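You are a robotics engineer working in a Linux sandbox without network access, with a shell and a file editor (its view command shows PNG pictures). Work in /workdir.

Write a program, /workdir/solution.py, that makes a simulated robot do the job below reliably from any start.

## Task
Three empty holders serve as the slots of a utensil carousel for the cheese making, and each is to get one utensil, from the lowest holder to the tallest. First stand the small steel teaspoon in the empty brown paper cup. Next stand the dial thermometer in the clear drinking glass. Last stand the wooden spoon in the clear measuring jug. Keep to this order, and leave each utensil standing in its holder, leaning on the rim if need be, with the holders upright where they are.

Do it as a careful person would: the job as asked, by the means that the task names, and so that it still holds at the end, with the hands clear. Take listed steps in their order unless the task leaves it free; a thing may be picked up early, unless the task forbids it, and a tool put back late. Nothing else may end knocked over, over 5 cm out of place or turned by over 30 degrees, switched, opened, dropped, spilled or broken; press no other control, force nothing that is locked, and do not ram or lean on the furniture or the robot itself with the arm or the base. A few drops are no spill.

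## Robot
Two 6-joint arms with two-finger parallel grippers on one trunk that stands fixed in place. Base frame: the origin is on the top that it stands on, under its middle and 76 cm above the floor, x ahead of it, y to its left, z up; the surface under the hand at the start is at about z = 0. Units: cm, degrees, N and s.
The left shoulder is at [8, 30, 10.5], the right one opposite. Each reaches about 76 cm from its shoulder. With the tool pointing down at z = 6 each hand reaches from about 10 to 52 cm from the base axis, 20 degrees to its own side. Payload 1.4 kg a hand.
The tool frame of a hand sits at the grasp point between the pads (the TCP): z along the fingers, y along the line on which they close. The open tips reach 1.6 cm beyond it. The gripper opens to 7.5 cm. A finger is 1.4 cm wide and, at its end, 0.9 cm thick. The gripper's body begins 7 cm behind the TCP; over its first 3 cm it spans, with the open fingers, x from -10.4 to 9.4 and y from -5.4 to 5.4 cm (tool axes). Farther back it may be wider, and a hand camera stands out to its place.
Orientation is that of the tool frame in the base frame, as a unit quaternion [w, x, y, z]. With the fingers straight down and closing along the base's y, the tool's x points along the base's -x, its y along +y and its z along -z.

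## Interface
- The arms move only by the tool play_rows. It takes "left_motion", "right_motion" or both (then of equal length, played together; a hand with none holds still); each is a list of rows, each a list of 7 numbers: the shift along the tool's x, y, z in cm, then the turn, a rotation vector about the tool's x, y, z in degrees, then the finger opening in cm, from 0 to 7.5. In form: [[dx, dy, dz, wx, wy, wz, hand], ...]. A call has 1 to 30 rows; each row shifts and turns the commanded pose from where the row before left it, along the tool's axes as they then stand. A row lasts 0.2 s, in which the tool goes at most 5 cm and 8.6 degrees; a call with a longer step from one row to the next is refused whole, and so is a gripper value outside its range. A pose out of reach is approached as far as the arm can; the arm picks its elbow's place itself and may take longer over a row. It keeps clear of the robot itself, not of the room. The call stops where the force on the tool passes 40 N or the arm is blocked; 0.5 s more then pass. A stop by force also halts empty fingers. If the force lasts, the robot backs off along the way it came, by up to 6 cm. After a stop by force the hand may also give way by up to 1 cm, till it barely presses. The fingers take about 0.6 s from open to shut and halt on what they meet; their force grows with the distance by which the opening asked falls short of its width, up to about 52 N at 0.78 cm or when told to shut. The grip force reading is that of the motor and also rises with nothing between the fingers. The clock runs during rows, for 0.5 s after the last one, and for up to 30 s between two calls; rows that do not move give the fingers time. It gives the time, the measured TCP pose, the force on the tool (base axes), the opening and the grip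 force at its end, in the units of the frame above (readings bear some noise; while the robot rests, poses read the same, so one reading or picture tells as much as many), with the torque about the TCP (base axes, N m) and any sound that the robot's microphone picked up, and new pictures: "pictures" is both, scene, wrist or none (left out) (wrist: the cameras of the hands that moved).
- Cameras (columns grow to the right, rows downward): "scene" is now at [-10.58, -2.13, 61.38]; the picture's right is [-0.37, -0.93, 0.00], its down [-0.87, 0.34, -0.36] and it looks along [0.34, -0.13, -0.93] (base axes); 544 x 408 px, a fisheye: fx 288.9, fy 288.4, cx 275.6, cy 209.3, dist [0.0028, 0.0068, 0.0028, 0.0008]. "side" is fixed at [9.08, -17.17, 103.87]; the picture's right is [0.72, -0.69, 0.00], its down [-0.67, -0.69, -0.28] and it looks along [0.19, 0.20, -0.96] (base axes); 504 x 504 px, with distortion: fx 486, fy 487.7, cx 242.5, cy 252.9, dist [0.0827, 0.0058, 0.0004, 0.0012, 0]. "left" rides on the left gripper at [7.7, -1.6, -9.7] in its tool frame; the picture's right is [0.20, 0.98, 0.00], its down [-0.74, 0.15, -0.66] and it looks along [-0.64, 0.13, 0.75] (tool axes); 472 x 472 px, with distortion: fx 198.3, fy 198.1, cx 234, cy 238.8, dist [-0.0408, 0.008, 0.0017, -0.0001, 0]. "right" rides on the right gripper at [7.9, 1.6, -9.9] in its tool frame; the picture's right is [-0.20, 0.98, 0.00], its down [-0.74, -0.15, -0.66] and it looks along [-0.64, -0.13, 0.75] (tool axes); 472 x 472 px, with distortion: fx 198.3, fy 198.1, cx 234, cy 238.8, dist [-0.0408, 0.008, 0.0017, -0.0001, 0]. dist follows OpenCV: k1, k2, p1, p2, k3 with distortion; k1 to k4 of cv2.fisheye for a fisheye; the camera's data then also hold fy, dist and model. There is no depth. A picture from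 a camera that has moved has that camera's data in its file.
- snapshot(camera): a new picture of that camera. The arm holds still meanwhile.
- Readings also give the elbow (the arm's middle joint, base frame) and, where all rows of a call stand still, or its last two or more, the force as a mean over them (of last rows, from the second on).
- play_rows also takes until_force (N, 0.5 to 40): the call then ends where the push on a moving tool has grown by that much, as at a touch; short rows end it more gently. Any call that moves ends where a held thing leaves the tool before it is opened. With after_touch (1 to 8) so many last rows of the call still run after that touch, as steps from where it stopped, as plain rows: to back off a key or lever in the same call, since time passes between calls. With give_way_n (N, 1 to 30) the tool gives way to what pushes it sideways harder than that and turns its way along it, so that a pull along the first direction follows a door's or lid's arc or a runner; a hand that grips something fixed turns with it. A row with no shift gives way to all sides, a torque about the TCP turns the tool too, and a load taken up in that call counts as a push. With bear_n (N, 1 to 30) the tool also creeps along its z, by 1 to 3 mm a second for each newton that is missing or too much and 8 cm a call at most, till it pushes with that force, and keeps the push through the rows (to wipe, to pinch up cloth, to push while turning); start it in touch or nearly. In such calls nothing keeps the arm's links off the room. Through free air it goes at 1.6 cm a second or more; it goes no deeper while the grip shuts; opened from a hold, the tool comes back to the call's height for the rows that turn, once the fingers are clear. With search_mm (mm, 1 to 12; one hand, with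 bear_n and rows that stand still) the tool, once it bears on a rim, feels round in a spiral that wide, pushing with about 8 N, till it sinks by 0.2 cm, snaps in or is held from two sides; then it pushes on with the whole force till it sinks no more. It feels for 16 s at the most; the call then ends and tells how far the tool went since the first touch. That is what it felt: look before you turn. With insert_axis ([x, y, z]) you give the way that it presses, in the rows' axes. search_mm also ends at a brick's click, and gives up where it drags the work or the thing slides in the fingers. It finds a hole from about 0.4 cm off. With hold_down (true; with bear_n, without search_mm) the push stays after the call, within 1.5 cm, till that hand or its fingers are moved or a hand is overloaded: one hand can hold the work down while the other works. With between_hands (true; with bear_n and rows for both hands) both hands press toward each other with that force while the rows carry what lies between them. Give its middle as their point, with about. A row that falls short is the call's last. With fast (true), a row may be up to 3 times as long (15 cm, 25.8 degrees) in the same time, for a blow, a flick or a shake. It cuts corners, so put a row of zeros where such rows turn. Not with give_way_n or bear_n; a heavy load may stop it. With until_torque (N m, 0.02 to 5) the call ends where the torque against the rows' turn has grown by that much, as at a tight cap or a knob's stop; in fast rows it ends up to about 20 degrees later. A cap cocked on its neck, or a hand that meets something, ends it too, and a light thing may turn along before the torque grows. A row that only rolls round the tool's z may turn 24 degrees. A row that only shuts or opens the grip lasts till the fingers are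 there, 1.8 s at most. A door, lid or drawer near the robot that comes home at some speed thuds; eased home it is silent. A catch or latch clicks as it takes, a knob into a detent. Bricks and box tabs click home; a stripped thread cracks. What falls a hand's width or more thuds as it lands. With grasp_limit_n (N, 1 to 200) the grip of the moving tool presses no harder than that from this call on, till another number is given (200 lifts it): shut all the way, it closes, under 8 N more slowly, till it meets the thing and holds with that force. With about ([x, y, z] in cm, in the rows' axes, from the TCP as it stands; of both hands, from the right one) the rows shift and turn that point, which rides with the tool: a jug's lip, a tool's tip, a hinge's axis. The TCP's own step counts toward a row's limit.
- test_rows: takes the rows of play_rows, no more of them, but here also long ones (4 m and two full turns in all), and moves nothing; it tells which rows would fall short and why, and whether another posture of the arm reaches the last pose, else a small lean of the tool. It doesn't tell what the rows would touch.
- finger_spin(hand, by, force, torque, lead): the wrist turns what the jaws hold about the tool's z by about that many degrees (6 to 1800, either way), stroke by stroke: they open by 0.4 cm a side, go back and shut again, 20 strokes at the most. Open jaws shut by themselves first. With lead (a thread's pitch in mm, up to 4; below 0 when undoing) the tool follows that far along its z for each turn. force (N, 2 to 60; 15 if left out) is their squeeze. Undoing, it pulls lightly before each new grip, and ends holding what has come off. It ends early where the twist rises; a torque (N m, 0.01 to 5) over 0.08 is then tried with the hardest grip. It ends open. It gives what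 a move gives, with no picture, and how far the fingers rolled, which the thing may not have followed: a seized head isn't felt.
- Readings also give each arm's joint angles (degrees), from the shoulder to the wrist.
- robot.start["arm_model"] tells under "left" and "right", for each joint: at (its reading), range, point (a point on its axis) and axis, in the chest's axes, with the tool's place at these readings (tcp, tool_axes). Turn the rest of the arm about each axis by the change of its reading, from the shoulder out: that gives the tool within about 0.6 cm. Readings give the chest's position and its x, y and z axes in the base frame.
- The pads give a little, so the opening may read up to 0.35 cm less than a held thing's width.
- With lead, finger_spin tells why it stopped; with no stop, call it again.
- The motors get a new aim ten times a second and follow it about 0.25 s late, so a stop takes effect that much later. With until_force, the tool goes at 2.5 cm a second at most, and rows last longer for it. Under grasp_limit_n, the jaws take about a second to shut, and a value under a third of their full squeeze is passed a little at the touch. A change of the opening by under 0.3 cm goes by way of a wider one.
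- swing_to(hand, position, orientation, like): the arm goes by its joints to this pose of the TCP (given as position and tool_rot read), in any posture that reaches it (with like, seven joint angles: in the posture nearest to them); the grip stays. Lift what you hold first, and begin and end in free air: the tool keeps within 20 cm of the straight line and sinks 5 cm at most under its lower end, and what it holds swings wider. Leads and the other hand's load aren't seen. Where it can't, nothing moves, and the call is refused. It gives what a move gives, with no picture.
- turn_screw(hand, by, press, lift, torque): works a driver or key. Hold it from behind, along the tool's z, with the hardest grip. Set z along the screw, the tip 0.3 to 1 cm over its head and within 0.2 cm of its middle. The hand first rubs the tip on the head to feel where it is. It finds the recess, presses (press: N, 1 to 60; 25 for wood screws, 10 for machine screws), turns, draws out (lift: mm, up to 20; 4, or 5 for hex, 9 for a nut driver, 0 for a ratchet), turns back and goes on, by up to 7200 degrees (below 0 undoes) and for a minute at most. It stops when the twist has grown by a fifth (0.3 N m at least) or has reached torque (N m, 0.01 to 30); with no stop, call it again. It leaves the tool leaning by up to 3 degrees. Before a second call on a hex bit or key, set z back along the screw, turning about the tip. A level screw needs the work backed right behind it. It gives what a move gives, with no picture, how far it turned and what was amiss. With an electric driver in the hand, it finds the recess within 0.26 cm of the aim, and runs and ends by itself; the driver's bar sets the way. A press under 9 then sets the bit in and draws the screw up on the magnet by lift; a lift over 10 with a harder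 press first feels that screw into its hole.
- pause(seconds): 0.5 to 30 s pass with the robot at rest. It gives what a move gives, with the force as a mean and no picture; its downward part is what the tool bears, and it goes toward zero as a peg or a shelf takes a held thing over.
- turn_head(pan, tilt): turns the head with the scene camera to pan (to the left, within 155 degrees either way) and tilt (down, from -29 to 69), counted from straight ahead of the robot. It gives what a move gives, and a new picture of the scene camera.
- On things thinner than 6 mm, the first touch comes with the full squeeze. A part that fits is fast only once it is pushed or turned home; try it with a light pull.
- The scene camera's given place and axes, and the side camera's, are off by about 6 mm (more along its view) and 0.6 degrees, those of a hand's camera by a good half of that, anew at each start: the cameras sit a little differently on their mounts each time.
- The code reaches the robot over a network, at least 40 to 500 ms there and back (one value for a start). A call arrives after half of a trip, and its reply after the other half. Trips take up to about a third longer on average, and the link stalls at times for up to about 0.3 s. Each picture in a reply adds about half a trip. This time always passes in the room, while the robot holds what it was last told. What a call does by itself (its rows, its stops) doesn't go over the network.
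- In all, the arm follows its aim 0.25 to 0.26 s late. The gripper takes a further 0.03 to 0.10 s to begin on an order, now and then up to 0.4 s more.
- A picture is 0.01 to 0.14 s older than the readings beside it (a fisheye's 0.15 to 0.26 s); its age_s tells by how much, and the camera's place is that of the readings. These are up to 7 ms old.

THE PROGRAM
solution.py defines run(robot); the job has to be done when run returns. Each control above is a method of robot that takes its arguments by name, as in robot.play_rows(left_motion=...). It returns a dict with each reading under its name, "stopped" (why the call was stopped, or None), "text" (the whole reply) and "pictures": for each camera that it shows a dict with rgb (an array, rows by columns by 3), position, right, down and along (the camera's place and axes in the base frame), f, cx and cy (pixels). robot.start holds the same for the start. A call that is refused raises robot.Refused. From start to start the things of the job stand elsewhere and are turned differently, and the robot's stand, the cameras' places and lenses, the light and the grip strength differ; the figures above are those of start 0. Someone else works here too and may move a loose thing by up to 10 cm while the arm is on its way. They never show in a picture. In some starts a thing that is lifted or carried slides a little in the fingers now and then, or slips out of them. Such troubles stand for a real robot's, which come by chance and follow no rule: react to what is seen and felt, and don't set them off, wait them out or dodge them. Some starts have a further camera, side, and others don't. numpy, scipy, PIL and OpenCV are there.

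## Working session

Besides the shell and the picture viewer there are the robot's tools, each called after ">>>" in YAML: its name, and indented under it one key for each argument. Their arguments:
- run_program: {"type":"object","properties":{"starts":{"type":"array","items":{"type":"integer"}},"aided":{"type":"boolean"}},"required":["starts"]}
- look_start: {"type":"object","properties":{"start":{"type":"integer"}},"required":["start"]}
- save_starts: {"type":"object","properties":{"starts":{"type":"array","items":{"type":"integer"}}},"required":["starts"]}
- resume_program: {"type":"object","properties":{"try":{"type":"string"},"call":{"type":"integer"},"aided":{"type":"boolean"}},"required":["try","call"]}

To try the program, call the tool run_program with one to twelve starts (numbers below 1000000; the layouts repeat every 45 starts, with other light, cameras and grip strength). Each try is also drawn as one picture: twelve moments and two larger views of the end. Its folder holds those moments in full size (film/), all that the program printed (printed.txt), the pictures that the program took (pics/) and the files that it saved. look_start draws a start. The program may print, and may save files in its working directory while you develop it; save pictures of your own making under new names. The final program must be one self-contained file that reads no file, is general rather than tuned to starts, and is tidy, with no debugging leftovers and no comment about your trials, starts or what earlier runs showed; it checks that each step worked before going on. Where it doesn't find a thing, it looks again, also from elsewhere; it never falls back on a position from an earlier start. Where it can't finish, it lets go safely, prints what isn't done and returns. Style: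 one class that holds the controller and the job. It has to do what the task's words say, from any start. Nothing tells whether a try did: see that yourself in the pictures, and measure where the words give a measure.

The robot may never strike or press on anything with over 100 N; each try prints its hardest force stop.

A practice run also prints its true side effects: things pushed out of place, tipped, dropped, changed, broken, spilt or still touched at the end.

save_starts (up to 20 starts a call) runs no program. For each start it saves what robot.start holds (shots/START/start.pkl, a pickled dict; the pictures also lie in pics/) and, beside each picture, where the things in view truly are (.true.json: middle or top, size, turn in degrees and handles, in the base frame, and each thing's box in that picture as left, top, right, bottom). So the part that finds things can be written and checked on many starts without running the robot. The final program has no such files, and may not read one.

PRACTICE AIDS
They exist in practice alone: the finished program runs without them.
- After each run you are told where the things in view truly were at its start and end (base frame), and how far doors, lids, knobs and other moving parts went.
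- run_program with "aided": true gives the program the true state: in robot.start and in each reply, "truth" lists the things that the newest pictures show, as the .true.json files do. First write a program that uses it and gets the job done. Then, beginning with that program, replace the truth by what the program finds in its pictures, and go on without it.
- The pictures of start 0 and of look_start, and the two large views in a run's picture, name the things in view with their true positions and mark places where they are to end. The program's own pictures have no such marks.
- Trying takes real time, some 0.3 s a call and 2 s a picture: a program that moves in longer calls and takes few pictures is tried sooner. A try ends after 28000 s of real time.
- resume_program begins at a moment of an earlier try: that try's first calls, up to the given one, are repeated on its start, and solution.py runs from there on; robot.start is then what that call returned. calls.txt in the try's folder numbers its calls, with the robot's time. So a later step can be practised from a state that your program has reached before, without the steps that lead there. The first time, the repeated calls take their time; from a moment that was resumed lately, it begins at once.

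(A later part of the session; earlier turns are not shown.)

View /workdir/view/a.png

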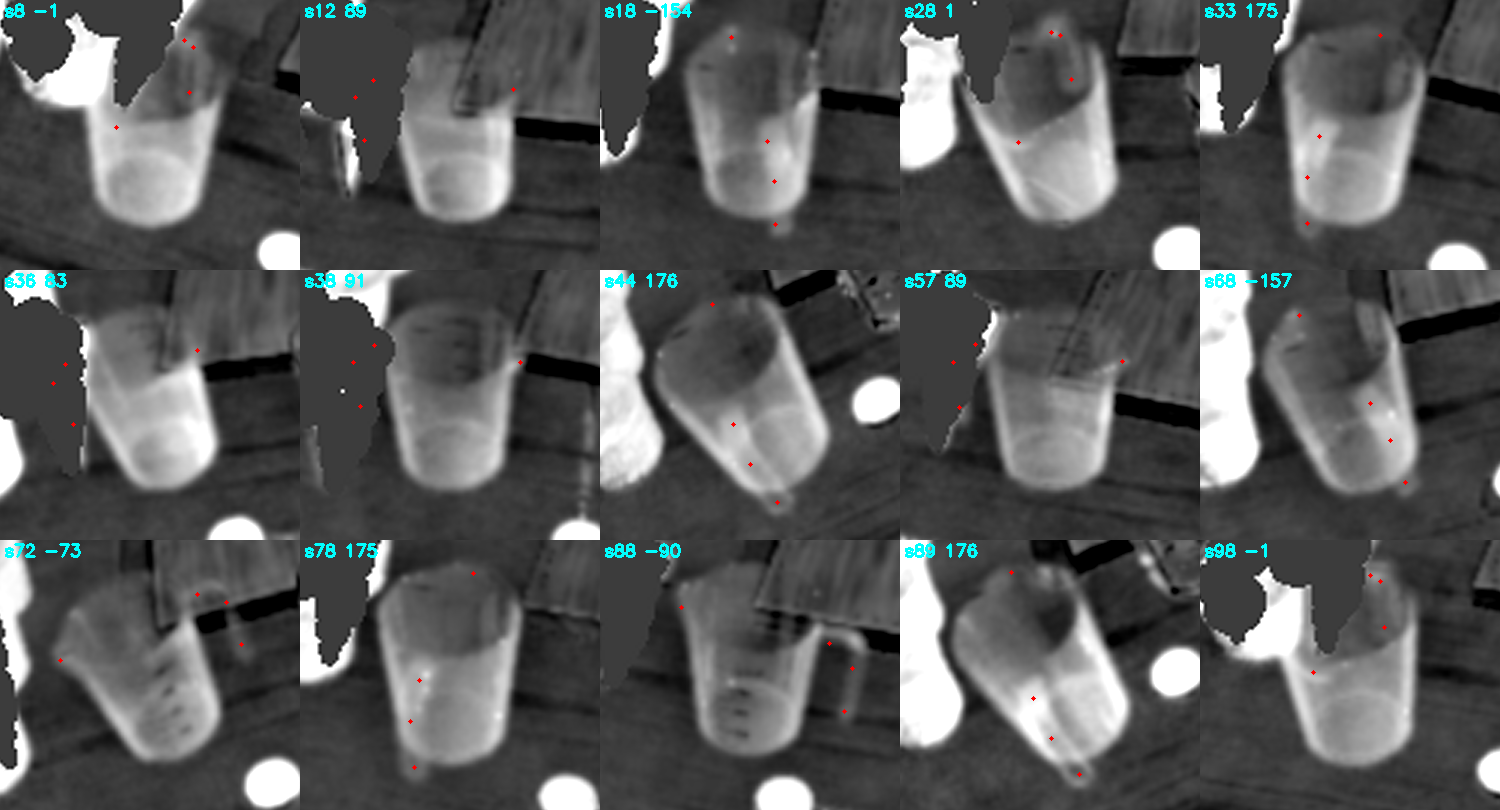

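```bash
cd /workdir/dev; wc -l p_*.py; cat p_head.py p_kin.py p_model.py
```

```text
  146 p_aided.py
   30 p_cal.py
   50 p_find.py
    5 p_head.py
   58 p_hold.py
  238 p_job.py
   58 p_kin.py
   14 p_looks.py
  105 p_model.py
   71 p_see.py
  775 total
from scipy.optimize import least_squares
from itertools import repeat
import cv2
from scipy.spatial import cKDTree
from scipy.spatial.transform import Slerp
import numpy as np
from scipy.spatial.transform import Rotation

UP = np.array([0.0, 0.0, 1.0])
HANDS = ("left", "right")
FOOT = {"left": np.array([6.0, 30.0, 0.0]), "right": np.array([6.0, -30.0, 0.0])}
SENSE = {"left": np.array([-1, 1, 1, 1, -1, -1]), "right": np.ones(6)}
LIMITS = np.array([[-146, 146], [-86, 116], [20, 172], [-86, 86], [-78, 78], [-116, 116]])
SHOULDER = np.array([2.0, 10.5])
UPPER_ARM, FOREARM, FOREARM_SKEW, WRIST = 26.4, 25.22, -13.76, 7.4
WRIST_TO_TCP = np.array([4.4, 0.0, 16.63])


def turn(axis, degrees):
    """Rotation matrices about a coordinate axis (0, 1 or 2)."""
    angle = np.radians(np.asarray(degrees, float))
    i, j = (axis + 1) % 3, (axis + 2) % 3
    matrix = np.zeros(angle.shape + (3, 3))
    matrix[..., axis, axis] = 1
    matrix[..., i, i] = matrix[..., j, j] = np.cos(angle)
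    matrix[..., j, i] = np.sin(angle)
    matrix[..., i, j] = -np.sin(angle)
    return matrix


def heading(degrees):
    return turn(2, degrees)[..., 0]


def forward(hand, q):
    """Joint centres from the shoulder to the TCP, the wrist's frame and the tool's frame."""
    q = np.asarray(q, float)
    plane = turn(2, q[..., 0])
    upper = plane @ turn(1, q[..., 1])
    fore = plane @ turn(1, q[..., 1] + q[..., 2] + FOREARM_SKEW)
    wrist = plane @ turn(1, q[..., 1] + q[..., 2] + q[..., 3])
    tool = wrist @ turn(0, q[..., 4]) @ turn(2, q[..., 5])
    steps = [FOOT[hand] + SHOULDER[0] * plane[..., 0] + SHOULDER[1] * UP, UPPER_ARM * upper[..., 2],
             FOREARM * fore[..., 2], WRIST * wrist[..., 2], tool @ WRIST_TO_TCP]
    return np.cumsum(steps, axis=0), wrist, tool


def inverse(hand, position, tool):
    """Joint angles for tool poses, and how many degrees they keep from the nearest limit."""
    centre = position - tool @ WRIST_TO_TCP - FOOT[hand]
    yaw = np.degrees(np.arctan2(centre[..., 1], centre[..., 0]))
    local = turn(2, -yaw) @ tool
    pitch = (np.arctan2(local[..., 0, 2], local[..., 2, 2]) + np.pi / 4) % (2 * np.pi) - np.pi / 4
    swing = -np.arcsin(np.clip(local[..., 1, 2], -1, 1))
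    roll = np.arctan2(local[..., 1, 0], local[..., 1, 1])
    out = np.hypot(centre[..., 0], centre[..., 1]) - WRIST * np.sin(pitch) - SHOULDER[0]
    up = centre[..., 2] - WRIST * np.cos(pitch) - SHOULDER[1]
    cosine = (out ** 2 + up ** 2 - UPPER_ARM ** 2 - FOREARM ** 2) / (2 * UPPER_ARM * FOREARM)
    bend = np.arccos(np.clip(cosine, -1, 1))
    lift = np.arctan2(out, up) - np.arctan2(FOREARM * np.sin(bend), UPPER_ARM + FOREARM * np.cos(bend))
    elbow = bend - np.radians(FOREARM_SKEW)
    q = np.stack([yaw, *np.degrees([lift, elbow, pitch - lift - elbow, swing, roll])], -1)
    return q, np.minimum(q - LIMITS[:, 0], LIMITS[:, 1] - q).min(-1)


# Utensils run from the working end (which goes into the holder) to the top end.
# outline: (distance from the working end, half width); grips: (distance, cost of choosing it).
UTENSILS = {
    "teaspoon": dict(
        length=14.0, neck=4.7, thickness=0.8, lean=(26, 34), opening=3.4,
        outline=[(0, 0.3), (0.7, 1.0), (2.2, 1.45), (3.8, 1.1), (4.7, 0.3), (14, 0.5)],
        grips=[(11.5, 0.0), (9.5, 1.5), (7.0, 3.0)]),
    "dial thermometer": dict(
        length=24.5, neck=19.3, thickness=0.45, lean=(28, 31), opening=3.4,
        outline=[(0, 0.2), (19.3, 0.25), (20.3, 1.9), (22, 2.5), (23.7, 1.9), (24.5, 0.4)],
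        grips=[(17.3, 0.0), (15.0, 1.5), (12.5, 3.0)]),
    "wooden spoon": dict(
        length=29.9, neck=8.6, thickness=1.2, lean=(13, 20), opening=4.0,
        outline=[(0, 0.4), (1.2, 1.7), (4, 2.4), (6.8, 1.7), (8.6, 0.5), (29.9, 0.5)],
        grips=[(23.5, 0.0), (26.0, 0.5), (20.5, 0.5), (16.0, 1.5), (12.5, 2.0)]),
}
# Holders are cones; floor is the height of the inner bottom.
HOLDERS = {
    "paper cup": dict(height=8.0, rim=5.35, foot=4.7, floor=0.6, tones=(-0.18, -0.18)),
    "drinking glass": dict(height=11.2, rim=4.75, foot=3.6, floor=1.4, tones=(0.0, 0.05)),
    "measuring jug": dict(height=14.5, rim=6.15, foot=4.95, floor=0.5, tones=(0.1, 0.33)),
}
STEPS = [("teaspoon", "paper cup"), ("dial thermometer", "drinking glass"), ("wooden spoon", "measuring jug")]
LYING_HEIGHT = 0.5
FINGER = np.array([[0, 0.4, 1.0, 0.6], [0, 0.6, -0.3, 0.9], [-0.6, 0.9, -1.9, 1.4], [-1, 1.5, -4, 1.9],
                   [-3.7, 1.3, -3.8, 1.6], [-6, 1.2, -5.1, 1.6], [-8.6, 1.0, -5.9, 1.6]])
PALM = np.array([[x, y, -7.7, 2.5] for x in (-8, -4.6, -1.2) for y in (-2.6, 2.6)] + [[-4.4, 0, -12, 3.3]])
CAMERA = np.array([[8.3, 1.7, -10.5, 2.1], [4.8, 1.0, -11.3, 1.2], [1.5, 0.5, -12, 1.3]])
TIP_BALLS = 6


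def unit(vector):
    return vector / np.linalg.norm(vector, axis=-1, keepdims=True)


def utensil_frame(direction, roll=0.0):
    """Axes of a utensil: x towards its working end, z through its underside."""
    across = unit(np.cross(direction, UP))
    return np.stack([direction, across, np.cross(direction, across)], -1) @ turn(0, roll)


def utensil_balls(name, step=1.2):
    """Balls (x, y, z, radius) that cover a utensil in its own frame, the working end at the origin."""
    spec = UTENSILS[name]
    along = np.linspace(0.3, spec["length"] - 0.3, int(spec["length"] / step) + 1)
    half = np.interp(along, *np.transpose(spec["outline"]))
    radius = np.minimum(half, 0.7)
    return np.array([[-a, side * (h - r), 0, r] for a, h, r in zip(along, half, radius)
                     for side in ((-1, 1) if h > r else (0,))])


def grip_of(distance, tilt, side):
    """The tool's place and axes in the utensil's frame; side says which way the tool's x points."""
    axes = turn(1, tilt) @ turn(2, 0 if side > 0 else 180)
    reach = (1.6 + 0.7 * abs(np.tan(np.radians(tilt)))) - LYING_HEIGHT / np.cos(np.radians(tilt))
    return np.array([-distance, 0, 0]) - reach * axes[:, 2], axes


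def hand_balls(hand, opening):
    """Balls that cover the gripper in the tool's frame, the fingertips first."""
    finger = FINGER + [0, opening / 2, 0, 0]
    both = np.stack([finger, finger * [1, -1, 1, 1]], 1).reshape(-1, 4)
    return np.vstack([both, PALM, CAMERA * [1, SENSE[hand][0], 1, 1]])


def arm_balls(hand, q, carried):
    """Centres and radii of the balls carried in the tool's frame, followed by those of the arm's links."""
    (shoulder, elbow, knuckle, wrist, tcp), wrist_axes, tool = forward(hand, q)
    crook = elbow + 6.0 * unit(np.cross(knuckle - elbow, wrist_axes[..., 1])) + 0.06 * (knuckle - elbow)
    links = [(wrist, 4.0), (wrist - 5.5 * wrist_axes[..., 0], 4.2), (knuckle, 4.7)]
    links += [(crook + part * (knuckle - crook), 4.5) for part in (0.75, 0.5, 0.25)] + [(crook, 5.0), (elbow, 5.5)]
    links += [(shoulder + part * (elbow - shoulder), 4.3) for part in (0.75, 0.5, 0.25)]
    centres = np.concatenate([tcp[..., None, :] + carried[:, :3] @ np.swapaxes(tool, -1, -2),
                              np.stack([centre for centre, _ in links], -2)], -2)
    return centres, np.r_[carried[:, 3], [radius for _, radius in links]]


def cone_points(centre, foot, rim, height, step=0.8):
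    """Points on the wall of an upright cone."""
    ring = heading(np.linspace(0, 360, int(2 * np.pi * rim / step), endpoint=False))
    rise = np.linspace(0, 1, int(height / step) + 2)[:, None, None]
    return (np.r_[centre[:2], 0] + (foot + (rim - foot) * rise) * ring + height * rise * UP).reshape(-1, 3)


def ball_points(centres, radii):
    """Points on the surfaces of balls."""
    directions = unit(np.array([d for d in np.ndindex(3, 3, 3) if d != (1, 1, 1)]) - 1.0)
    return (centres[:, None] + radii[:, None, None] * directions).reshape(-1, 3)


def jug_handle(place):
    """Points along the jug's handle, which reaches out at the top and hangs down, and last its spout."""
    out, height = np.transpose([(7, 13), (8.3, 13), (9.2, 12), (9.3, 10.5), (9.3, 9), (9.3, 7.5), (9.3, 6), (9.3, 4.7), (-6.6, 13.7)])
    return place * [1, 1, 0] + out[:, None] * heading(place[2]) + height[:, None] * UP


def stand_balls():
    """Centres and radii of balls that cover the head, its leaning mast and the feet of both arms."""
    balls = [(0, 0, 1.5, 4.7), (0, 0, 5.5, 3.7), (-15, 0, 62, 10)] + [(2.4 - 0.3 * z, 0, z, 2.5) for z in range(9, 55, 3)]
    for x, y, _ in FOOT.values():
        balls += [(x, y, 3, 4.8), (x, y, 9, 5.5)]
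        balls += [(x + dx, y + dy, -0.2, 1.8) for dx in (-2.2, 0, 2.2) for dy in np.linspace(-8.5, 8.5, 8)]
    return np.array(balls)[:, :3], np.array(balls)[:, 3]
```

```bash
cd /workdir/dev; cat p_job.py p_aided.py
```

```text
PARK = np.array([8.0, -48, 110, 18, 0, 0])
PICK_TILTS = {1: (20, 10, 0, -12, -24), -1: (30, 20, 10, 0, -12)}
PICK_HOVER = 4.0
SELF_LINKS = 7


class Trouble(Exception):
    pass


class Job:
    def __init__(self, robot):
        self.robot = robot
        self.now = robot.start
        self.random = np.random.default_rng(0)
        self.opening = {hand: 7.5 for hand in HANDS}
        self.where = {}
        self.standing = {}
        self.held = None
        self.clutter = np.zeros((0, 3))
        self.stand = ball_points(*stand_balls())

    # Readings

    def joints(self, hand):
        reading = np.array(self.now[hand + "_joint angles"])[[0, 1, 3, 4, 5, 6]]
        return (reading - [0, 0, 0, 0, 90, 0]) * SENSE[hand]

    def pose(self, hand):
        w, x, y, z = self.now[hand + "_tool_rot"]
        return np.array(self.now[hand + "_position"], float), Rotation.from_quat([x, y, z, w]).as_matrix()

    # Room

    def lying(self, name, place=None):
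        """The working end and the axes of a utensil that lies on the table."""
        place = self.where[name] if place is None else place
        direction = heading(place[..., 2])
        middle = place * [1, 1, 0] + LYING_HEIGHT * UP
        return middle + UTENSILS[name]["length"] / 2 * direction, utensil_frame(direction)

    def obstacles(self, hand, without=None):
        """A search tree over points on everything that this hand has to keep clear of."""
        points = [self.stand, self.clutter]
        for name, place in self.where.items():
            if name in HOLDERS:
                spec = HOLDERS[name]
                points.append(cone_points(place, spec["foot"], spec["rim"], spec["height"]))
                if name == "measuring jug":
                    points.append(ball_points(jug_handle(place, place[2]), np.full(8, 1.1)))
            elif name != without:
                end, axes = self.standing[name] if name in self.standing else self.lying(name)
                balls = utensil_balls(name)
                points.append(ball_points(end + balls[:, :3] @ axes.T, balls[:, 3]))
        other = HANDS[1 - HANDS.index(hand)]
        points.append(ball_points(*arm_balls(other, self.joints(other), hand_balls(other, self.opening[other]))))
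        return cKDTree(np.vstack(points))

    @staticmethod
    def gaps(hand, q, carried, tree, grounded=()):
        """The free space round each ball of the arm; the grounded balls may touch the table."""
        centres, radii = arm_balls(hand, q, carried)
        gaps = np.minimum(tree.query(centres, distance_upper_bound=11)[0], 11) - radii
        gaps[..., -2:] = 9
        height = centres[..., 2] - radii
        height[..., list(grounded)] = 9
        count = len(carried)
        apart = np.linalg.norm(centres[..., :count, None, :] - centres[..., None, -SELF_LINKS:, :], axis=-1)
        gaps[..., :count] = np.minimum(gaps[..., :count], (apart - radii[-SELF_LINKS:]).min(-1) - radii[:count])
        return np.minimum(gaps, height)

    @staticmethod
    def carried_balls(hand, opening, name=None, grip=None):
        balls = hand_balls(hand, opening)
        if name is None:
            return balls
        offset, axes = grip
        held = utensil_balls(name, 2.0)
        return np.vstack([balls, np.c_[(held[:, :3] - offset) @ axes, held[:, 3]]])

    # Choice of grips and poses

    def rate(self, hand, poses, carried, tree, grounded=(), wanted=3.0):
        """The cost of each candidate, given as a list of (positions, axes) that it has to pass."""
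        solved = [inverse(hand, *pose) for pose in poses]
        spare = np.min([margin for _, margin in solved], 0)
        cost = np.where(spare > 1.5, (np.maximum(10 - spare, 0) / 6) ** 2, np.inf)
        gap = np.full(cost.shape + (len(carried),), 9.0)
        for q, _ in solved:
            live = np.isfinite(cost)
            gaps = self.gaps(hand, q[live], carried, tree, grounded)
            gap[live] = np.minimum(gap[live], gaps[:, :len(carried)])
            cost[live] += np.where(gaps.min(-1) > 0.2, np.maximum(3 - gaps[:, len(carried):].min(-1), 0) ** 2 / len(poses), np.inf)
        return cost + (np.maximum(wanted - gap, 0) ** 2).max(-1)

    def rate_picks(self, hand, name, grip, places, tree):
        end, axes = self.lying(name, places)
        position, tool = end + axes @ grip[0], axes @ grip[1]
        carried = hand_balls(hand, UTENSILS[name]["opening"])
        wanted = np.where(np.arange(len(carried)) < TIP_BALLS, 1.8, 3.0)
        poses = [(position + lift * UP, tool) for lift in (0, PICK_HOVER)]
        return self.rate(hand, poses, carried, tree, range(TIP_BALLS + 4), wanted)

    def insertions(self, name, holder):
        """Candidates for setting a utensil in: its axes, and its working end over the rim and on the floor."""
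        spec, centre = HOLDERS[holder], self.where[holder] * [1, 1, 0]
        lean, azimuth, roll = np.reshape(np.meshgrid(UTENSILS[name]["lean"], np.arange(0, 360, 12.0),
                                                     (0, -20, 20, -45, 45, -70, 70, -100, 100)), (3, -1))
        slope = np.tan(np.radians(lean))
        shift = (spec["height"] - spec["floor"] - 0.3) * slope - spec["rim"] + 1.4
        axes = utensil_frame(unit(slope[:, None] * heading(azimuth) - UP), roll)
        over = np.broadcast_to(centre + (spec["height"] + 2.0) * UP, (len(lean), 3))
        return axes, over, centre + shift[:, None] * heading(azimuth) + (spec["floor"] + 0.3) * UP, (roll / 70) ** 2

    def best_insertion(self, hand, name, holder, grip, tree):
        axes, over, floor, cost = self.insertions(name, holder)
        carried = self.carried_balls(hand, 1.5, name, grip)
        wanted = np.where(np.arange(len(carried)) < len(hand_balls(hand, 0)), 3.0, 1.0)
        poses = [(end + axes @ grip[0], axes @ grip[1]) for end in (floor, (floor + over) / 2, over)]
        cost = cost + self.rate(hand, poses, carried, tree, (), wanted)
        best = np.argmin(cost)
        return cost[best], [(position[best], tool[best]) for position, tool in poses]

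    def choose(self, name, holder):
        """The hand and grip for a utensil, and a place to lay it down first where no grip leads into the holder."""
        spec = UTENSILS[name]
        trees = {hand: self.obstacles(hand, name) for hand in HANDS}
        options = [(hand, grip_of(distance, tilt, side), cost + (min(tilt, 0) / 20) ** 2)
                   for hand in HANDS for distance, cost in spec["grips"] for side in (1, -1) for tilt in PICK_TILTS[side]]
        here = self.where[name][None]
        pick = np.array([self.rate_picks(hand, name, grip, here, trees[hand])[0] for hand, grip, _ in options])
        setting = np.array([cost + self.best_insertion(hand, name, holder, grip, trees[hand])[0] for hand, grip, cost in options])
        best = np.argmin(pick + setting)
        choice = pick[best] + setting[best], options[best], None
        if choice[0] > setting.min() + pick.min() + 3.0:
            places = np.mgrid[12:45:4, -60:61:5, 0:360:30].reshape(3, -1).T.astype(float)
            end, axes = self.lying(name, places)
            balls = utensil_balls(name, 2.0)
            room = (trees["left"].query(end[:, None] + balls[:, :3] @ np.swapaxes(axes, 1, 2))[0] - balls[:, 3]).min(1)
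            places, room = places[room > 2.5], room[room > 2.5]
            useful = (setting < setting.min() + 1.5) | (pick < pick.min() + 1.5)
            there = np.array([self.rate_picks(hand, name, grip, places, trees[hand]) if use else np.full(len(places), np.inf)
                              for (hand, grip, _), use in zip(options, useful)])
            first = (pick + [0.3 * cost for _, _, cost in options])[:, None] + there
            total = first.min(0) + (there + setting[:, None]).min(0) + 0.2 * np.maximum(6 - room, 0) + 3.0
            total += 0.01 * np.linalg.norm(places[:, :2] - here[:, :2], axis=1)
            best = np.argmin(total)
            if total[best] < choice[0]:
                choice = total[best], options[np.argmin(first[:, best])], places[best]
        self.debug = (pick.min(), setting.min(), (pick + setting).min())
        return choice

    # Paths

    def route(self, hand, goal, carried, tree):
        """A joint path from the present posture to the goal that keeps clear of the room."""
        ends = np.array([self.joints(hand), goal])
        end_centres = arm_balls(hand, ends, carried)[0]
        end_gaps = self.gaps(hand, ends, carried, tree) - 0.3

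        def line(a, b):
            return np.linspace(a, b, int(np.abs(b - a).max() / 2) + 2)

        def clear(a, b):
            q = line(a, b)
            gone = np.linalg.norm(arm_balls(hand, q, carried)[0][:, None] - end_centres, axis=-1)
            needed = np.minimum((np.minimum(end_gaps, 3) + 0.2 * gone).min(1), 4.0)
            wrist = forward(hand, q)[0][3] - FOOT[hand]
            return (self.gaps(hand, q, carried, tree) >= needed).all() and ((wrist * heading(q[:, 0])).sum(1) > 6).all()

        if clear(*ends):
            return line(*ends)
        low = np.maximum(ends.min(0) - [25, 45, 35, 45, 35, 45], LIMITS[:, 0] + 3)
        high = np.minimum(ends.max(0) + [25, 25, 35, 35, 35, 45], LIMITS[:, 1] - 3)
        branches = [[[ends[0]]], [[ends[1]]]]
        for attempt in range(3000):
            mine, theirs = branches[attempt % 2], branches[1 - attempt % 2]
            aim = self.random.uniform(low, high)
            near = min(mine, key=lambda path: np.linalg.norm(path[-1] - aim))
            step = near[-1] + (aim - near[-1]) * min(1, self.random.uniform(8, 50) / np.linalg.norm(aim - near[-1]))
            if clear(near[-1], step):
                mine.append(near + [step])
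                meet = min(theirs, key=lambda path: np.linalg.norm(path[-1] - step))
                if clear(step, meet[-1]):
                    path = mine[-1] + meet[::-1]
                    break
        else:
            raise Trouble("no clear way")
        path = path[::-1] if attempt % 2 else path
        path = np.vstack([line(a, b)[:-1] for a, b in zip(path, path[1:])] + [ends[1:]])
        for _ in range(60):
            i, j = np.sort(self.random.integers(len(path), size=2))
            if j - i > 3 and clear(path[i], path[j]):
                path = np.vstack([path[:i], line(path[i], path[j]), path[j + 1:]])
        return path

    # Motion

    def rows_along(self, hand, positions, tools, stride):
        """Rows that lead from the present pose through densely spaced poses, easing in and out."""
        here, axes = self.pose(hand)
        positions, tools = np.vstack([here, positions]), Rotation.from_matrix(np.vstack([axes[None], tools]))
        steps = np.maximum(np.linalg.norm(np.diff(positions, axis=0), axis=1),
                           np.degrees((tools[:-1].inv() * tools[1:]).magnitude()) / 1.72)
        along = np.r_[0, np.cumsum(steps + 1e-6)]
        count = int(np.ceil(along[-1] / stride)) + 1
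        pace = np.minimum(np.minimum(np.arange(count), np.arange(count)[::-1]) + 1, 2)
        marks = np.minimum(np.r_[0, np.cumsum(pace)] / pace.sum() * along[-1], along[-1])
        positions = np.stack([np.interp(marks, along, column) for column in positions.T], 1)
        tools = Slerp(along, tools)(marks)
        shifts = tools[:-1].inv().apply(np.diff(positions, axis=0))
        turns = (tools[:-1].inv() * tools[1:]).as_rotvec(degrees=True)
        return np.c_[shifts, turns, np.full(count, self.opening[hand])]

    def play(self, hand, rows, **options):
        for first in range(0, len(rows), 30):
            self.now = self.robot.play_rows(**{hand + "_motion": np.asarray(rows[first:first + 30]).tolist()}, **options)
            if self.now["stopped"]:
                print('STOP', self.now["stopped"])
                break
        return self.now["stopped"]

    def slide(self, hand, position, tool, stride=1.5, **options):
        """Move the tool in a straight line."""
        return self.play(hand, self.rows_along(hand, position[None], tool[None], stride), **options)

    def travel(self, hand, goal, stride=4.0):
        """Move the arm to a posture along a planned path."""
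        name, grip = self.held if self.held else (None, None)
        carried = self.carried_balls(hand, self.now[hand + "_grip_width"], name, grip)
        centres, _, tools = forward(hand, self.route(hand, goal, carried, self.obstacles(hand, name)))
        return self.play(hand, self.rows_along(hand, centres[-1][1:], tools[1:], stride))

    def set_fingers(self, hand, opening, **options):
        self.opening[hand] = opening
        return self.play(hand, [[0, 0, 0, 0, 0, 0, opening]], **options)

    def true(self, name):
        for t in self.now.get("truth", []):
            if t["name"] == name:
                return t

    def snap(self, tag, hand=None, name=None):
        self.play(hand, [[0, 0, 0, 0, 0, 0, self.opening[hand]]], pictures="both")
        rec = dict(tag=tag, scene=self.now, hand=hand, name=name, held=self.held)
        t = self.true(name)
        self.log.append(rec)
        if False:
            p, R = self.pose(hand)
            print(tag, self.now["clock"], p, self.joints(hand), self.now[hand + "_grip_width"], self.now[hand + "_contact_force"], t and {k: t[k] for k in ("centre", "yaw", "tilt", "foot_top_z")})
            if self.held and t:
                off, ax = self.held[1]
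                F = R @ ax.T; end = p - F @ off; mid = end - F[:, 0] * UTENSILS[name]["length"] / 2
                print("     predicted mid", mid, "yaw", np.degrees(np.arctan2(F[1, 0], F[0, 0])).round(1), "pitch", np.degrees(np.arcsin(-F[2, 0])).round(1), "err", np.array(t["centre"]) - mid)

    def play(self, hand, rows, **options):
        n = 30 if options else 10
        for first in range(0, len(rows), n):
            self.now = self.robot.play_rows(**{hand + "_motion": np.asarray(rows[first:first + n]).tolist()}, **options)
            for t in self.now.get("truth", []):
                old = self.seen.get(t["name"])
                if old is not None and (t["name"] in UTENSILS or t["name"] in HOLDERS) and np.linalg.norm(np.array(old) - t["centre"]) > 0.5 and t["name"] != self.current:
                    print("MOVED", self.now["clock"], t["name"], old[:2], t["centre"][:2], self.log and self.log[-1]["tag"], self.pose(hand)[0])
                self.seen[t["name"]] = t["centre"]
            if self.now["stopped"]:
                print("STOP", self.now["stopped"])
                break
        return self.now["stopped"]

    def read_truth(self):
        P = []
        for t in self.now["truth"]:
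            n = t["name"]
            if n in self.standing or (self.held and n == self.held[0]):
                continue
            if n in UTENSILS or n in HOLDERS:
                self.where[n] = np.array([*t["centre"][:2], t["yaw"]], float)
                if n == "measuring jug":
                    self.where[n][:2] -= 1.4 * heading(t["yaw"])[:2]
            elif "size" in t:
                sx, sy, sz = t["size"]; g = np.mgrid[-sx/2:sx/2+.1:2, -sy/2:sy/2+.1:2, 0:1].reshape(3, -1).T
                if abs(sx - sy) < 0.5: g = g[np.hypot(g[:, 0], g[:, 1]) < sx / 2 + 0.3]
                g = g @ turn(2, t["yaw"]).T + [*t["centre"][:2], 0]
                for z in np.arange(t["foot_top_z"][1], 0, -2): P.append(g + z * UP)
        if not len(self.clutter):
            self.clutter = np.vstack(P)

    def park(self, hand):
        self.travel(hand, PARK * [-SENSE[hand][0], 1, 1, 1, 1, 1])

    def touch(self, hand, position, tool):
        self.slide(hand, position + 1.0 * UP, tool)
        stop = self.slide(hand, position - 1.5 * UP, tool, stride=0.3, until_force=7)

    def tell(self, tag, hand, name, holder):
        t, u = self.true(name), self.true(holder)
        if t and u:
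            c = np.array(u["centre"], float)
            if holder == "measuring jug": c -= 1.4 * heading(u["yaw"])
            L = UTENSILS[name]["length"]
            lean = np.degrees(np.arccos(np.clip((t["foot_top_z"][1] - t["foot_top_z"][0] - 0.6) / L, 0, 1)))
            d = heading(t["yaw"]); tip = np.array(t["centre"]) + d * L / 2 * np.sin(np.radians(lean)) - c
            self.out += f" | {tag} lean {lean:.0f} tip {tip @ d:.1f} {np.cross(d, tip)[2]:.1f} z{t['foot_top_z'][0]} H{np.array(u['centre'][:2]) - self.h0} t{u.get('tilt')}"

    def do(self):
        self.log = []; self.seen = {}; self.current = None
        rng = np.random.default_rng(int(abs(self.now["pictures"]["scene"]["f"]) * 1000))
        self.read_truth()
        for hand in HANDS:
            self.park(hand)
        for pan in (40, 0):
            self.now = self.robot.turn_head(pan=pan, tilt=55)
            self.log.append(dict(tag="survey", scene=self.now))
            self.read_truth()
        pan = np.degrees(np.arctan2(self.where["drinking glass"][1], 55))
        self.now = self.robot.turn_head(pan=pan, tilt=55)
        self.log.append(dict(tag="survey", scene=self.now))
        for name, holder in STEPS:
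            for attempt in range(6):
                self.read_truth()
                cost, (hand, grip, _), place = self.choose(name, holder)
                end, axes = self.lying(name)
                position, tool = end + axes @ grip[0], axes @ grip[1]
                self.opening[hand] = UTENSILS[name]["opening"]
                self.travel(hand, np.clip(inverse(hand, position + 14 * UP, tool)[0], *(LIMITS + [3, -3]).T))
                self.snap("high", hand, name)
                before = dict(self.where); self.read_truth()
                if any(np.linalg.norm(before[n][:2] - self.where[n][:2]) > 1 for n in before):
                    continue
                self.travel(hand, inverse(hand, position + PICK_HOVER * UP, tool)[0], 2.5)
                self.snap("hover", hand, name)
                self.current = name
                self.touch(hand, position, tool)
                self.set_fingers(hand, 0.0)
                self.held = name, grip
                self.slide(hand, position + PICK_HOVER * UP, tool)
                self.snap("lifted", hand, name)
                if place is None:
                    break
                end, axes = self.lying(name, place)
                position, tool = end + axes @ grip[0], axes @ grip[1]
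                self.travel(hand, inverse(hand, position + PICK_HOVER * UP, tool)[0], 3.0)
                self.touch(hand, position, tool)
                self.set_fingers(hand, UTENSILS[name]["opening"])
                self.held = None
                self.where[name] = place
                self.slide(hand, position + PICK_HOVER * UP, tool)
                self.park(hand)
                self.snap("laid", hand, name)
            for attempt in range(2):
                cost, (floor, middle, over) = self.best_insertion(hand, name, holder, grip, self.obstacles(hand, name))
                self.travel(hand, inverse(hand, *over)[0], 3.0)
                self.snap("over", hand, name)
                before = self.where[holder]; self.read_truth()
                if np.linalg.norm(before[:2] - self.where[holder][:2]) < 1: break
            axes = floor[1] @ grip[1].T
            d = unit(axes[:, 0] * [1, 1, 0]); e = rng.choice([-1.5, 0, 1.5]), rng.choice([-1.0, 0, 1.0])
            if name != "dial thermometer": e = (0, 0)
            off = e[0] * d + e[1] * np.cross(UP, d)
            self.h0 = np.array(self.true(holder)["centre"][:2]) if self.true(holder) else 0
            self.out = f"{name[:4]} {hand[0]} c{cost:.1f} e{e[0]},{e[1]} lean {np.degrees(np.arccos(-axes[2, 0])):.0f} w{self.now[hand + '_grip_width']}"
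            self.slide(hand, over[0] + off, over[1])
            self.slide(hand, floor[0] + off, floor[1], stride=1.0)
            self.snap("in", hand, name); self.tell("in", hand, name, holder)
            self.set_fingers(hand, 1.8)
            self.set_fingers(hand, 4.5)
            self.held = None
            self.standing[name] = (floor[0] - axes @ grip[0], axes)
            self.slide(hand, floor[0] + off - 4 * floor[1][:, 2] + 1.0 * UP, floor[1])
            self.park(hand)
            self.snap("clear", hand, name); self.tell("end", hand, name, holder)
            print(self.out)


def run(robot):
    import pickle
    np.set_printoptions(precision=1, suppress=True, linewidth=200)
    job = Job(robot)
    try:
        job.do()
    finally:
        pickle.dump(job.log, open("log.pkl", "wb"))
```

```bash
cd /workdir/dev; cat p_looks.py p_see.py p_find.py p_hold.py p_cal.py
```

```text
# For the working end and the top end of a lying utensil: the height at which its outline is seen, and the weights
# of an edge there, a cooler inside, a yellower inside, a lighter inside and foreign tones around. A good match gives 1.
UTENSIL_LOOKS = {
    "teaspoon": [(1.2, 0.30, 0.14, -0.27, -0.10, -5.3), (0.8, 0.22, 0.16, -0.21, -0.46, -1.5)],
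    "dial thermometer": [(0.7, 0.22, 0.60, -0.69, -0.34, -1.8), (1.15, 0.05, 0.25, -0.46, 0.0, -1.5)],
    "wooden spoon": [(1.0, 0.26, -0.25, 1.35, 0.5, -2.2), (0.6, 0.36, 0.0, 1.2, 0.25, -6.4)],
}
# For a holder: the weights of an edge and of a cooler inside at the far rim, the near rim, the sides and the foot,
# then those of the misfit of its tones in the mouth and on the wall.
HOLDER_LOOKS = {
    "paper cup": (0.16, -0.03, 0.24, -0.23, 0.12, 0.0, 0.16, -0.05, -0.45, -0.22),
    "drinking glass": (0.42, -0.05, 0.22, 0.26, 0.11, 0.16, 0.16, 0.25, -0.98, -1.19),
    "measuring jug": (0.16, 0.12, 0.15, -0.16, 0.17, 0.31, 0.13, 0.1, -0.51, -0.63),
}

WORK_AREA = ((0, 64), (-62, 78))


def project(picture, points):
    """Pixel coordinates of points in the base frame."""
    axes = np.float32([picture["right"], picture["down"], picture["along"]])
    local = (np.float32(points) - np.float32(picture["position"])) @ axes.T
    off_axis = np.hypot(local[..., 0], local[..., 1]) + 1e-6
    angle = np.arctan2(off_axis, local[..., 2])
    k = [float(value) for value in picture.get("dist", [0] * 5)]
    if picture.get("model") != "fisheye":
        angle, k = np.tan(np.minimum(angle, 1.2)), [k[0], k[1], k[4], 0.0]
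    square = angle * angle
    scale = angle * (1 + square * (k[0] + square * (k[1] + square * (k[2] + square * k[3])))) / off_axis
    focus = np.float32([picture["f"], picture.get("fy", picture["f"])])
    return local[..., :2] * scale[..., None] * focus + np.float32([picture["cx"] - 0.5, picture["cy"] - 0.5])


def sample(image, pixels):
    """An image's values at rows of pixel coordinates; zero outside of it."""
    return cv2.remap(image, np.ascontiguousarray(pixels), None, cv2.INTER_LINEAR)


def table_grid(window, step, height):
    """Points at one height over a window ((x from, x to), (y from, y to)), as rows and columns."""
    xs, ys = (np.arange(low, high, step) for low, high in window)
    return np.stack(np.broadcast_arrays(xs[:, None], ys, height), -1)


def blur(image, sigma):
    return cv2.GaussianBlur(image, (0, 0), sigma)


def slope(image):
    """An image's gradient as complex numbers."""
    return (cv2.Sobel(image, -1, 1, 0) + 1j * cv2.Sobel(image, -1, 0, 1)) / 8


def study(picture, centres, radii, softness):
    """A picture together with the cues for finding things; the balls of the robot hide parts of it."""
    shown = cv2.erode(np.uint8(blur(picture["rgb"], 2).max(2) > 5), np.ones((7, 7)))
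    ahead = (centres - picture["position"]) @ picture["along"] > radii
    for pixels in project(picture, ball_points(centres[ahead], 1.08 * radii[ahead])).reshape(-1, 26, 2):
        cv2.fillConvexPoly(shown, cv2.convexHull(np.int32(np.round(pixels))), 0)
    logs = np.log(blur(np.float32(picture["rgb"]), softness) + 8)
    warmth = logs[..., 0] - logs[..., 2]
    top = project(picture, table_grid(WORK_AREA, 1.0, 0.0))
    usual = np.percentile(sample(warmth, top)[sample(shown, top) > 0], 65)
    bare = np.float32(np.abs(warmth / usual - 1) < 0.3) * shown

    def over_table(image, reach):
        return image - (blur(image * bare, reach) + 1e-3 * np.median(image[bare > 0])) / (blur(bare, reach) + 1e-3)

    light, yellow = logs.mean(2), logs[..., 1] - (logs[..., 0] + logs[..., 2]) / 2
    tones = np.dstack([-over_table(warmth, 16) / usual, np.clip(10 * over_table(yellow, 10), -0.6, 0.6),
                       np.clip(over_table(light, 6), -0.5, 0.5)])
    shade, tint = slope(light) * softness / 0.02, slope(warmth) * softness / 0.014
    edge = (shade ** 2 + tint ** 2) / (blur(np.abs(shade) ** 2 + np.abs(tint) ** 2, 2.5 * softness) + 1)
    tint = tint / np.sqrt(blur(np.abs(tint) ** 2, 2.5 * softness) + 1)
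    lines = np.dstack([edge.real, edge.imag, tint.real, tint.imag])
    return dict(picture, shown=np.float32(shown), logs=logs,
                lines=np.float32(lines * shown[..., None]), tones=np.float32(tones * shown[..., None]))


def line_cues(view, starts, ends):
    """For short steps of an outline: how clearly an edge runs there, and how much cooler its left side is."""
    starts, ends = project(view, starts), project(view, ends)
    x, y = np.moveaxis(unit(ends - starts + 1e-6), -1, 0)
    cues = sample(view["lines"], (starts + ends) / 2)
    return (y * y - x * x) * cues[..., 0] - 2 * x * y * cues[..., 1], x * cues[..., 3] - y * cues[..., 2]


def utensil_pattern(name):
    """Samples of a lying utensil as complex numbers round its middle, for its working end and its top end.

    Each part has points on the outline, the outline's direction there, points inside and points around.
    """
    spec = UTENSILS[name]
    along, half = np.transpose(spec["outline"])
    side = spec["length"] / 2 - along + 1j * half
    corners = np.r_[side, side[::-1].conj(), side[0]]
    run = np.r_[0, np.cumsum(np.abs(np.diff(corners)))]
    loop = np.interp(np.linspace(0, run[-1], 81), run, corners)
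    outline, steps = (loop[1:] + loop[:-1]) / 2, np.diff(loop)
    balls = utensil_balls(name, spec["length"] / 16)
    inside = spec["length"] / 2 + balls[:, 0] + 1j * balls[:, 1]
    ends = np.outer((-1, 1), spec["length"] / 2 + np.array([1.2, 1.6, 2.0])).ravel()
    around = np.r_[(outline - 1.4j * steps / np.abs(steps))[::2], ends]
    split = spec["length"] / 2 - spec["neck"]
    return [(outline[keep(outline.real, split)], np.degrees(np.angle(steps))[keep(outline.real, split)],
             inside[keep(inside.real, split)], around[keep(around.real, split)]) for keep in (np.greater, np.less)]


def match_utensil(view, name, window, yaws, step):
    """The score and the place (x, y, yaw) of the best match for a lying utensil within a window."""
    rim = int((UTENSILS[name]["length"] / 2 + 2.5) / step) + 1
    parts = []
    for (height, *weights), pattern in zip(UTENSIL_LOOKS[name], utensil_pattern(name)):
        grid = table_grid(np.add(window, [-rim * step, rim * step]), step, height)
        edge, cooler = np.moveaxis([line_cues(view, grid - d, grid + d) for d in 0.1 * heading(np.arange(12) * 15)], 1, 0)
        cool, yellow, light = np.moveaxis(sample(view["tones"], project(view, grid)), -1, 0)
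        parts.append((np.concatenate([weights[0] * edge + side * weights[1] * cooler for side in (1, -1)]),
                      weights[2] * yellow + weights[3] * light, weights[4] * np.clip(np.abs(cool) - 0.05, 0, 0.5), *pattern))
    grid = grid[rim:-rim, rim:-rim]

    def mean(points, layers):
        total = np.zeros(grid.shape[:2], np.float32)
        for cell, layer in zip(np.round(points / step) + rim * (1 + 1j), layers):
            total += layer[int(cell.real):, int(cell.imag):][:len(total), :total.shape[1]]
        return total / len(points)

    matches = []
    for yaw in yaws:
        spin = np.exp(1j * np.radians(yaw))
        total = sum(mean(outline * spin, (lines[k] for k in np.int32(np.round((angles + yaw) / 15)) % 24))
                    + mean(inside * spin, repeat(inner)) + mean(around * spin, repeat(outer))
                    for lines, inner, outer, outline, angles, inside, around in parts)
        matches.append((total.max(), *grid.reshape(-1, 3)[np.argmax(total), :2], yaw))
    score, *place = max(matches)
    return score, np.array(place)


def holder_pattern(spec):
    """Samples of a holder seen along +x: its outlines as polylines, then points in its mouth and on its wall."""
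    def on_cone(angles, rise, part=1.0):
        rise = np.reshape(rise, (-1, 1))
        return part * (spec["foot"] + (spec["rim"] - spec["foot"]) * rise) * heading(angles) + spec["height"] * rise * UP

    down = np.linspace(0.9, 0.1, 7)
    outlines = [on_cone(np.linspace(-103, 103, 15), 1), on_cone(np.linspace(103, 257, 12), 1), on_cone(103, down),
                on_cone(np.linspace(103, 257, 10), 0), on_cone(257, down[::-1])]
    mouth = on_cone(np.arange(0, 360, 45), 1, 0.55)
    wall = on_cone(np.tile([135, 165, 195, 225], 3), np.repeat([0.2, 0.45, 0.7], 4))
    return outlines, mouth, wall


def holder_cues(view, spec, centres):
    """For each place of a holder: how well its outlines and its tones are met."""
    away = centres - view["position"]
    axes = turn(2, np.degrees(np.arctan2(away[:, 1], away[:, 0]))).transpose(0, 2, 1)
    outlines, mouth, wall = holder_pattern(spec)
    far, near, left, foot, right = (np.mean(line_cues(view, points[:, :-1], points[:, 1:]), -1)
                                    for points in (centres[:, None] + outline @ axes for outline in outlines))
    misfit = [np.minimum(np.abs(sample(view["tones"], project(view, centres[:, None] + points @ axes))[..., 0] - tone), 0.5).mean(1)
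              for points, tone in zip((mouth, wall), spec["tones"])]
    return np.vstack([far, near, (left + right) / 2, foot, misfit]).T


def match_holder(view, name, window, step):
    """The score and the place (x, y, 0) of the best match for a holder within a window."""
    grid = table_grid(window, step, 0.0)
    scores = np.array([holder_cues(view, HOLDERS[name], row) for row in grid]) @ HOLDER_LOOKS[name]
    return scores.max(), grid.reshape(-1, 3)[np.argmax(scores)]


def handle_yaw(view, place):
    """The direction in which the jug's handle shows as a pale bar."""
    yaws = np.arange(0, 360, 4.0)
    bars = np.array([jug_handle(place + yaw * UP)[2:-1] for yaw in yaws])
    aside = 1.3 * unit(np.cross(place - view["position"], UP))
    left, middle, right = (sample(view["tones"], project(view, bars + side * aside))[..., 0] for side in (-1, 0, 1))
    global last_handle
    last_handle = np.clip(middle - np.maximum(left, right), -0.1, 0.15).mean(1)
    return yaws[np.argmax(np.clip(middle - np.maximum(left, right), -0.1, 0.15).mean(1))]


def around(place, reach):
    return [(value - reach, value + reach) for value in place[:2]]


def locate(view, name):
    """Search the whole work area for a thing: the score and the place of the best match."""
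    if name in UTENSILS:
        _, place = match_utensil(view, name, WORK_AREA, np.arange(0, 360, 3.0), 0.35)
        return match_utensil(view, name, around(place, 1.0), place[2] + np.arange(-4, 4.1, 0.5), 0.12)
    _, place = match_holder(view, name, WORK_AREA, 0.4)
    score, place = match_holder(view, name, around(place, 0.6), 0.1)
    return score, place + (handle_yaw(view, place) if name == "measuring jug" else 0) * UP


def remounted(picture, error):
    """A picture whose camera is shifted (cm) and turned (degrees) about its own axes."""
    axes = np.array([picture["right"], picture["down"], picture["along"]], float)
    right, down, along = Rotation.from_rotvec(error[3:], degrees=True).as_matrix().T @ axes
    return dict(picture, position=picture["position"] + error[:3] @ axes, right=right, down=down, along=along)


def mount_error(view):
    """How the head's camera sits on its mount, told from the inner ends of the plates under the arms."""
    marks, pixels = [], []
    shifts = table_grid(((-3.5, 3.5), (-3.5, 3.5)), 0.08, 0.0).reshape(-1, 1, 3)
    for foot in FOOT.values():
        inward = -np.sign(foot[1])
        corners = np.array([(3.4, 5.5), (3.4, 9.4), (2.8, 10), (-2.8, 10), (-3.4, 9.4), (-3.4, 5.5)]) * inward
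        outline = foot + [0.0 - 0.1, 0, 0.5] + np.pad(np.linspace(corners[:-1], corners[1:], 4, axis=1), ((0, 0), (0, 0), (0, 1)))
        fit = np.sum(line_cues(view, shifts + outline[:, :-1].reshape(-1, 3), shifts + outline[:, 1:].reshape(-1, 3)), 0).mean(1)
        print_fit.append(fit.max())
        if fit.max() > 1.2:
            marks.append(outline[2].mean(0))
            pixels.append(project(view, marks[-1] + shifts[np.argmax(fit), 0]))

    def misfit(error):
        return np.r_[[(project(remounted(view, error), mark) - pixel) / 0.3 for mark, pixel in zip(marks, pixels)] and
                     np.ravel([(project(remounted(view, error), mark) - pixel) / 0.3 for mark, pixel in zip(marks, pixels)]), error / SIG]

    return least_squares(misfit, np.full(6, 0.1), diff_step=0.1).x
print_fit=[]
SIG=np.array([0.3,0.3,0.5,0.35,0.35,0.35])
```

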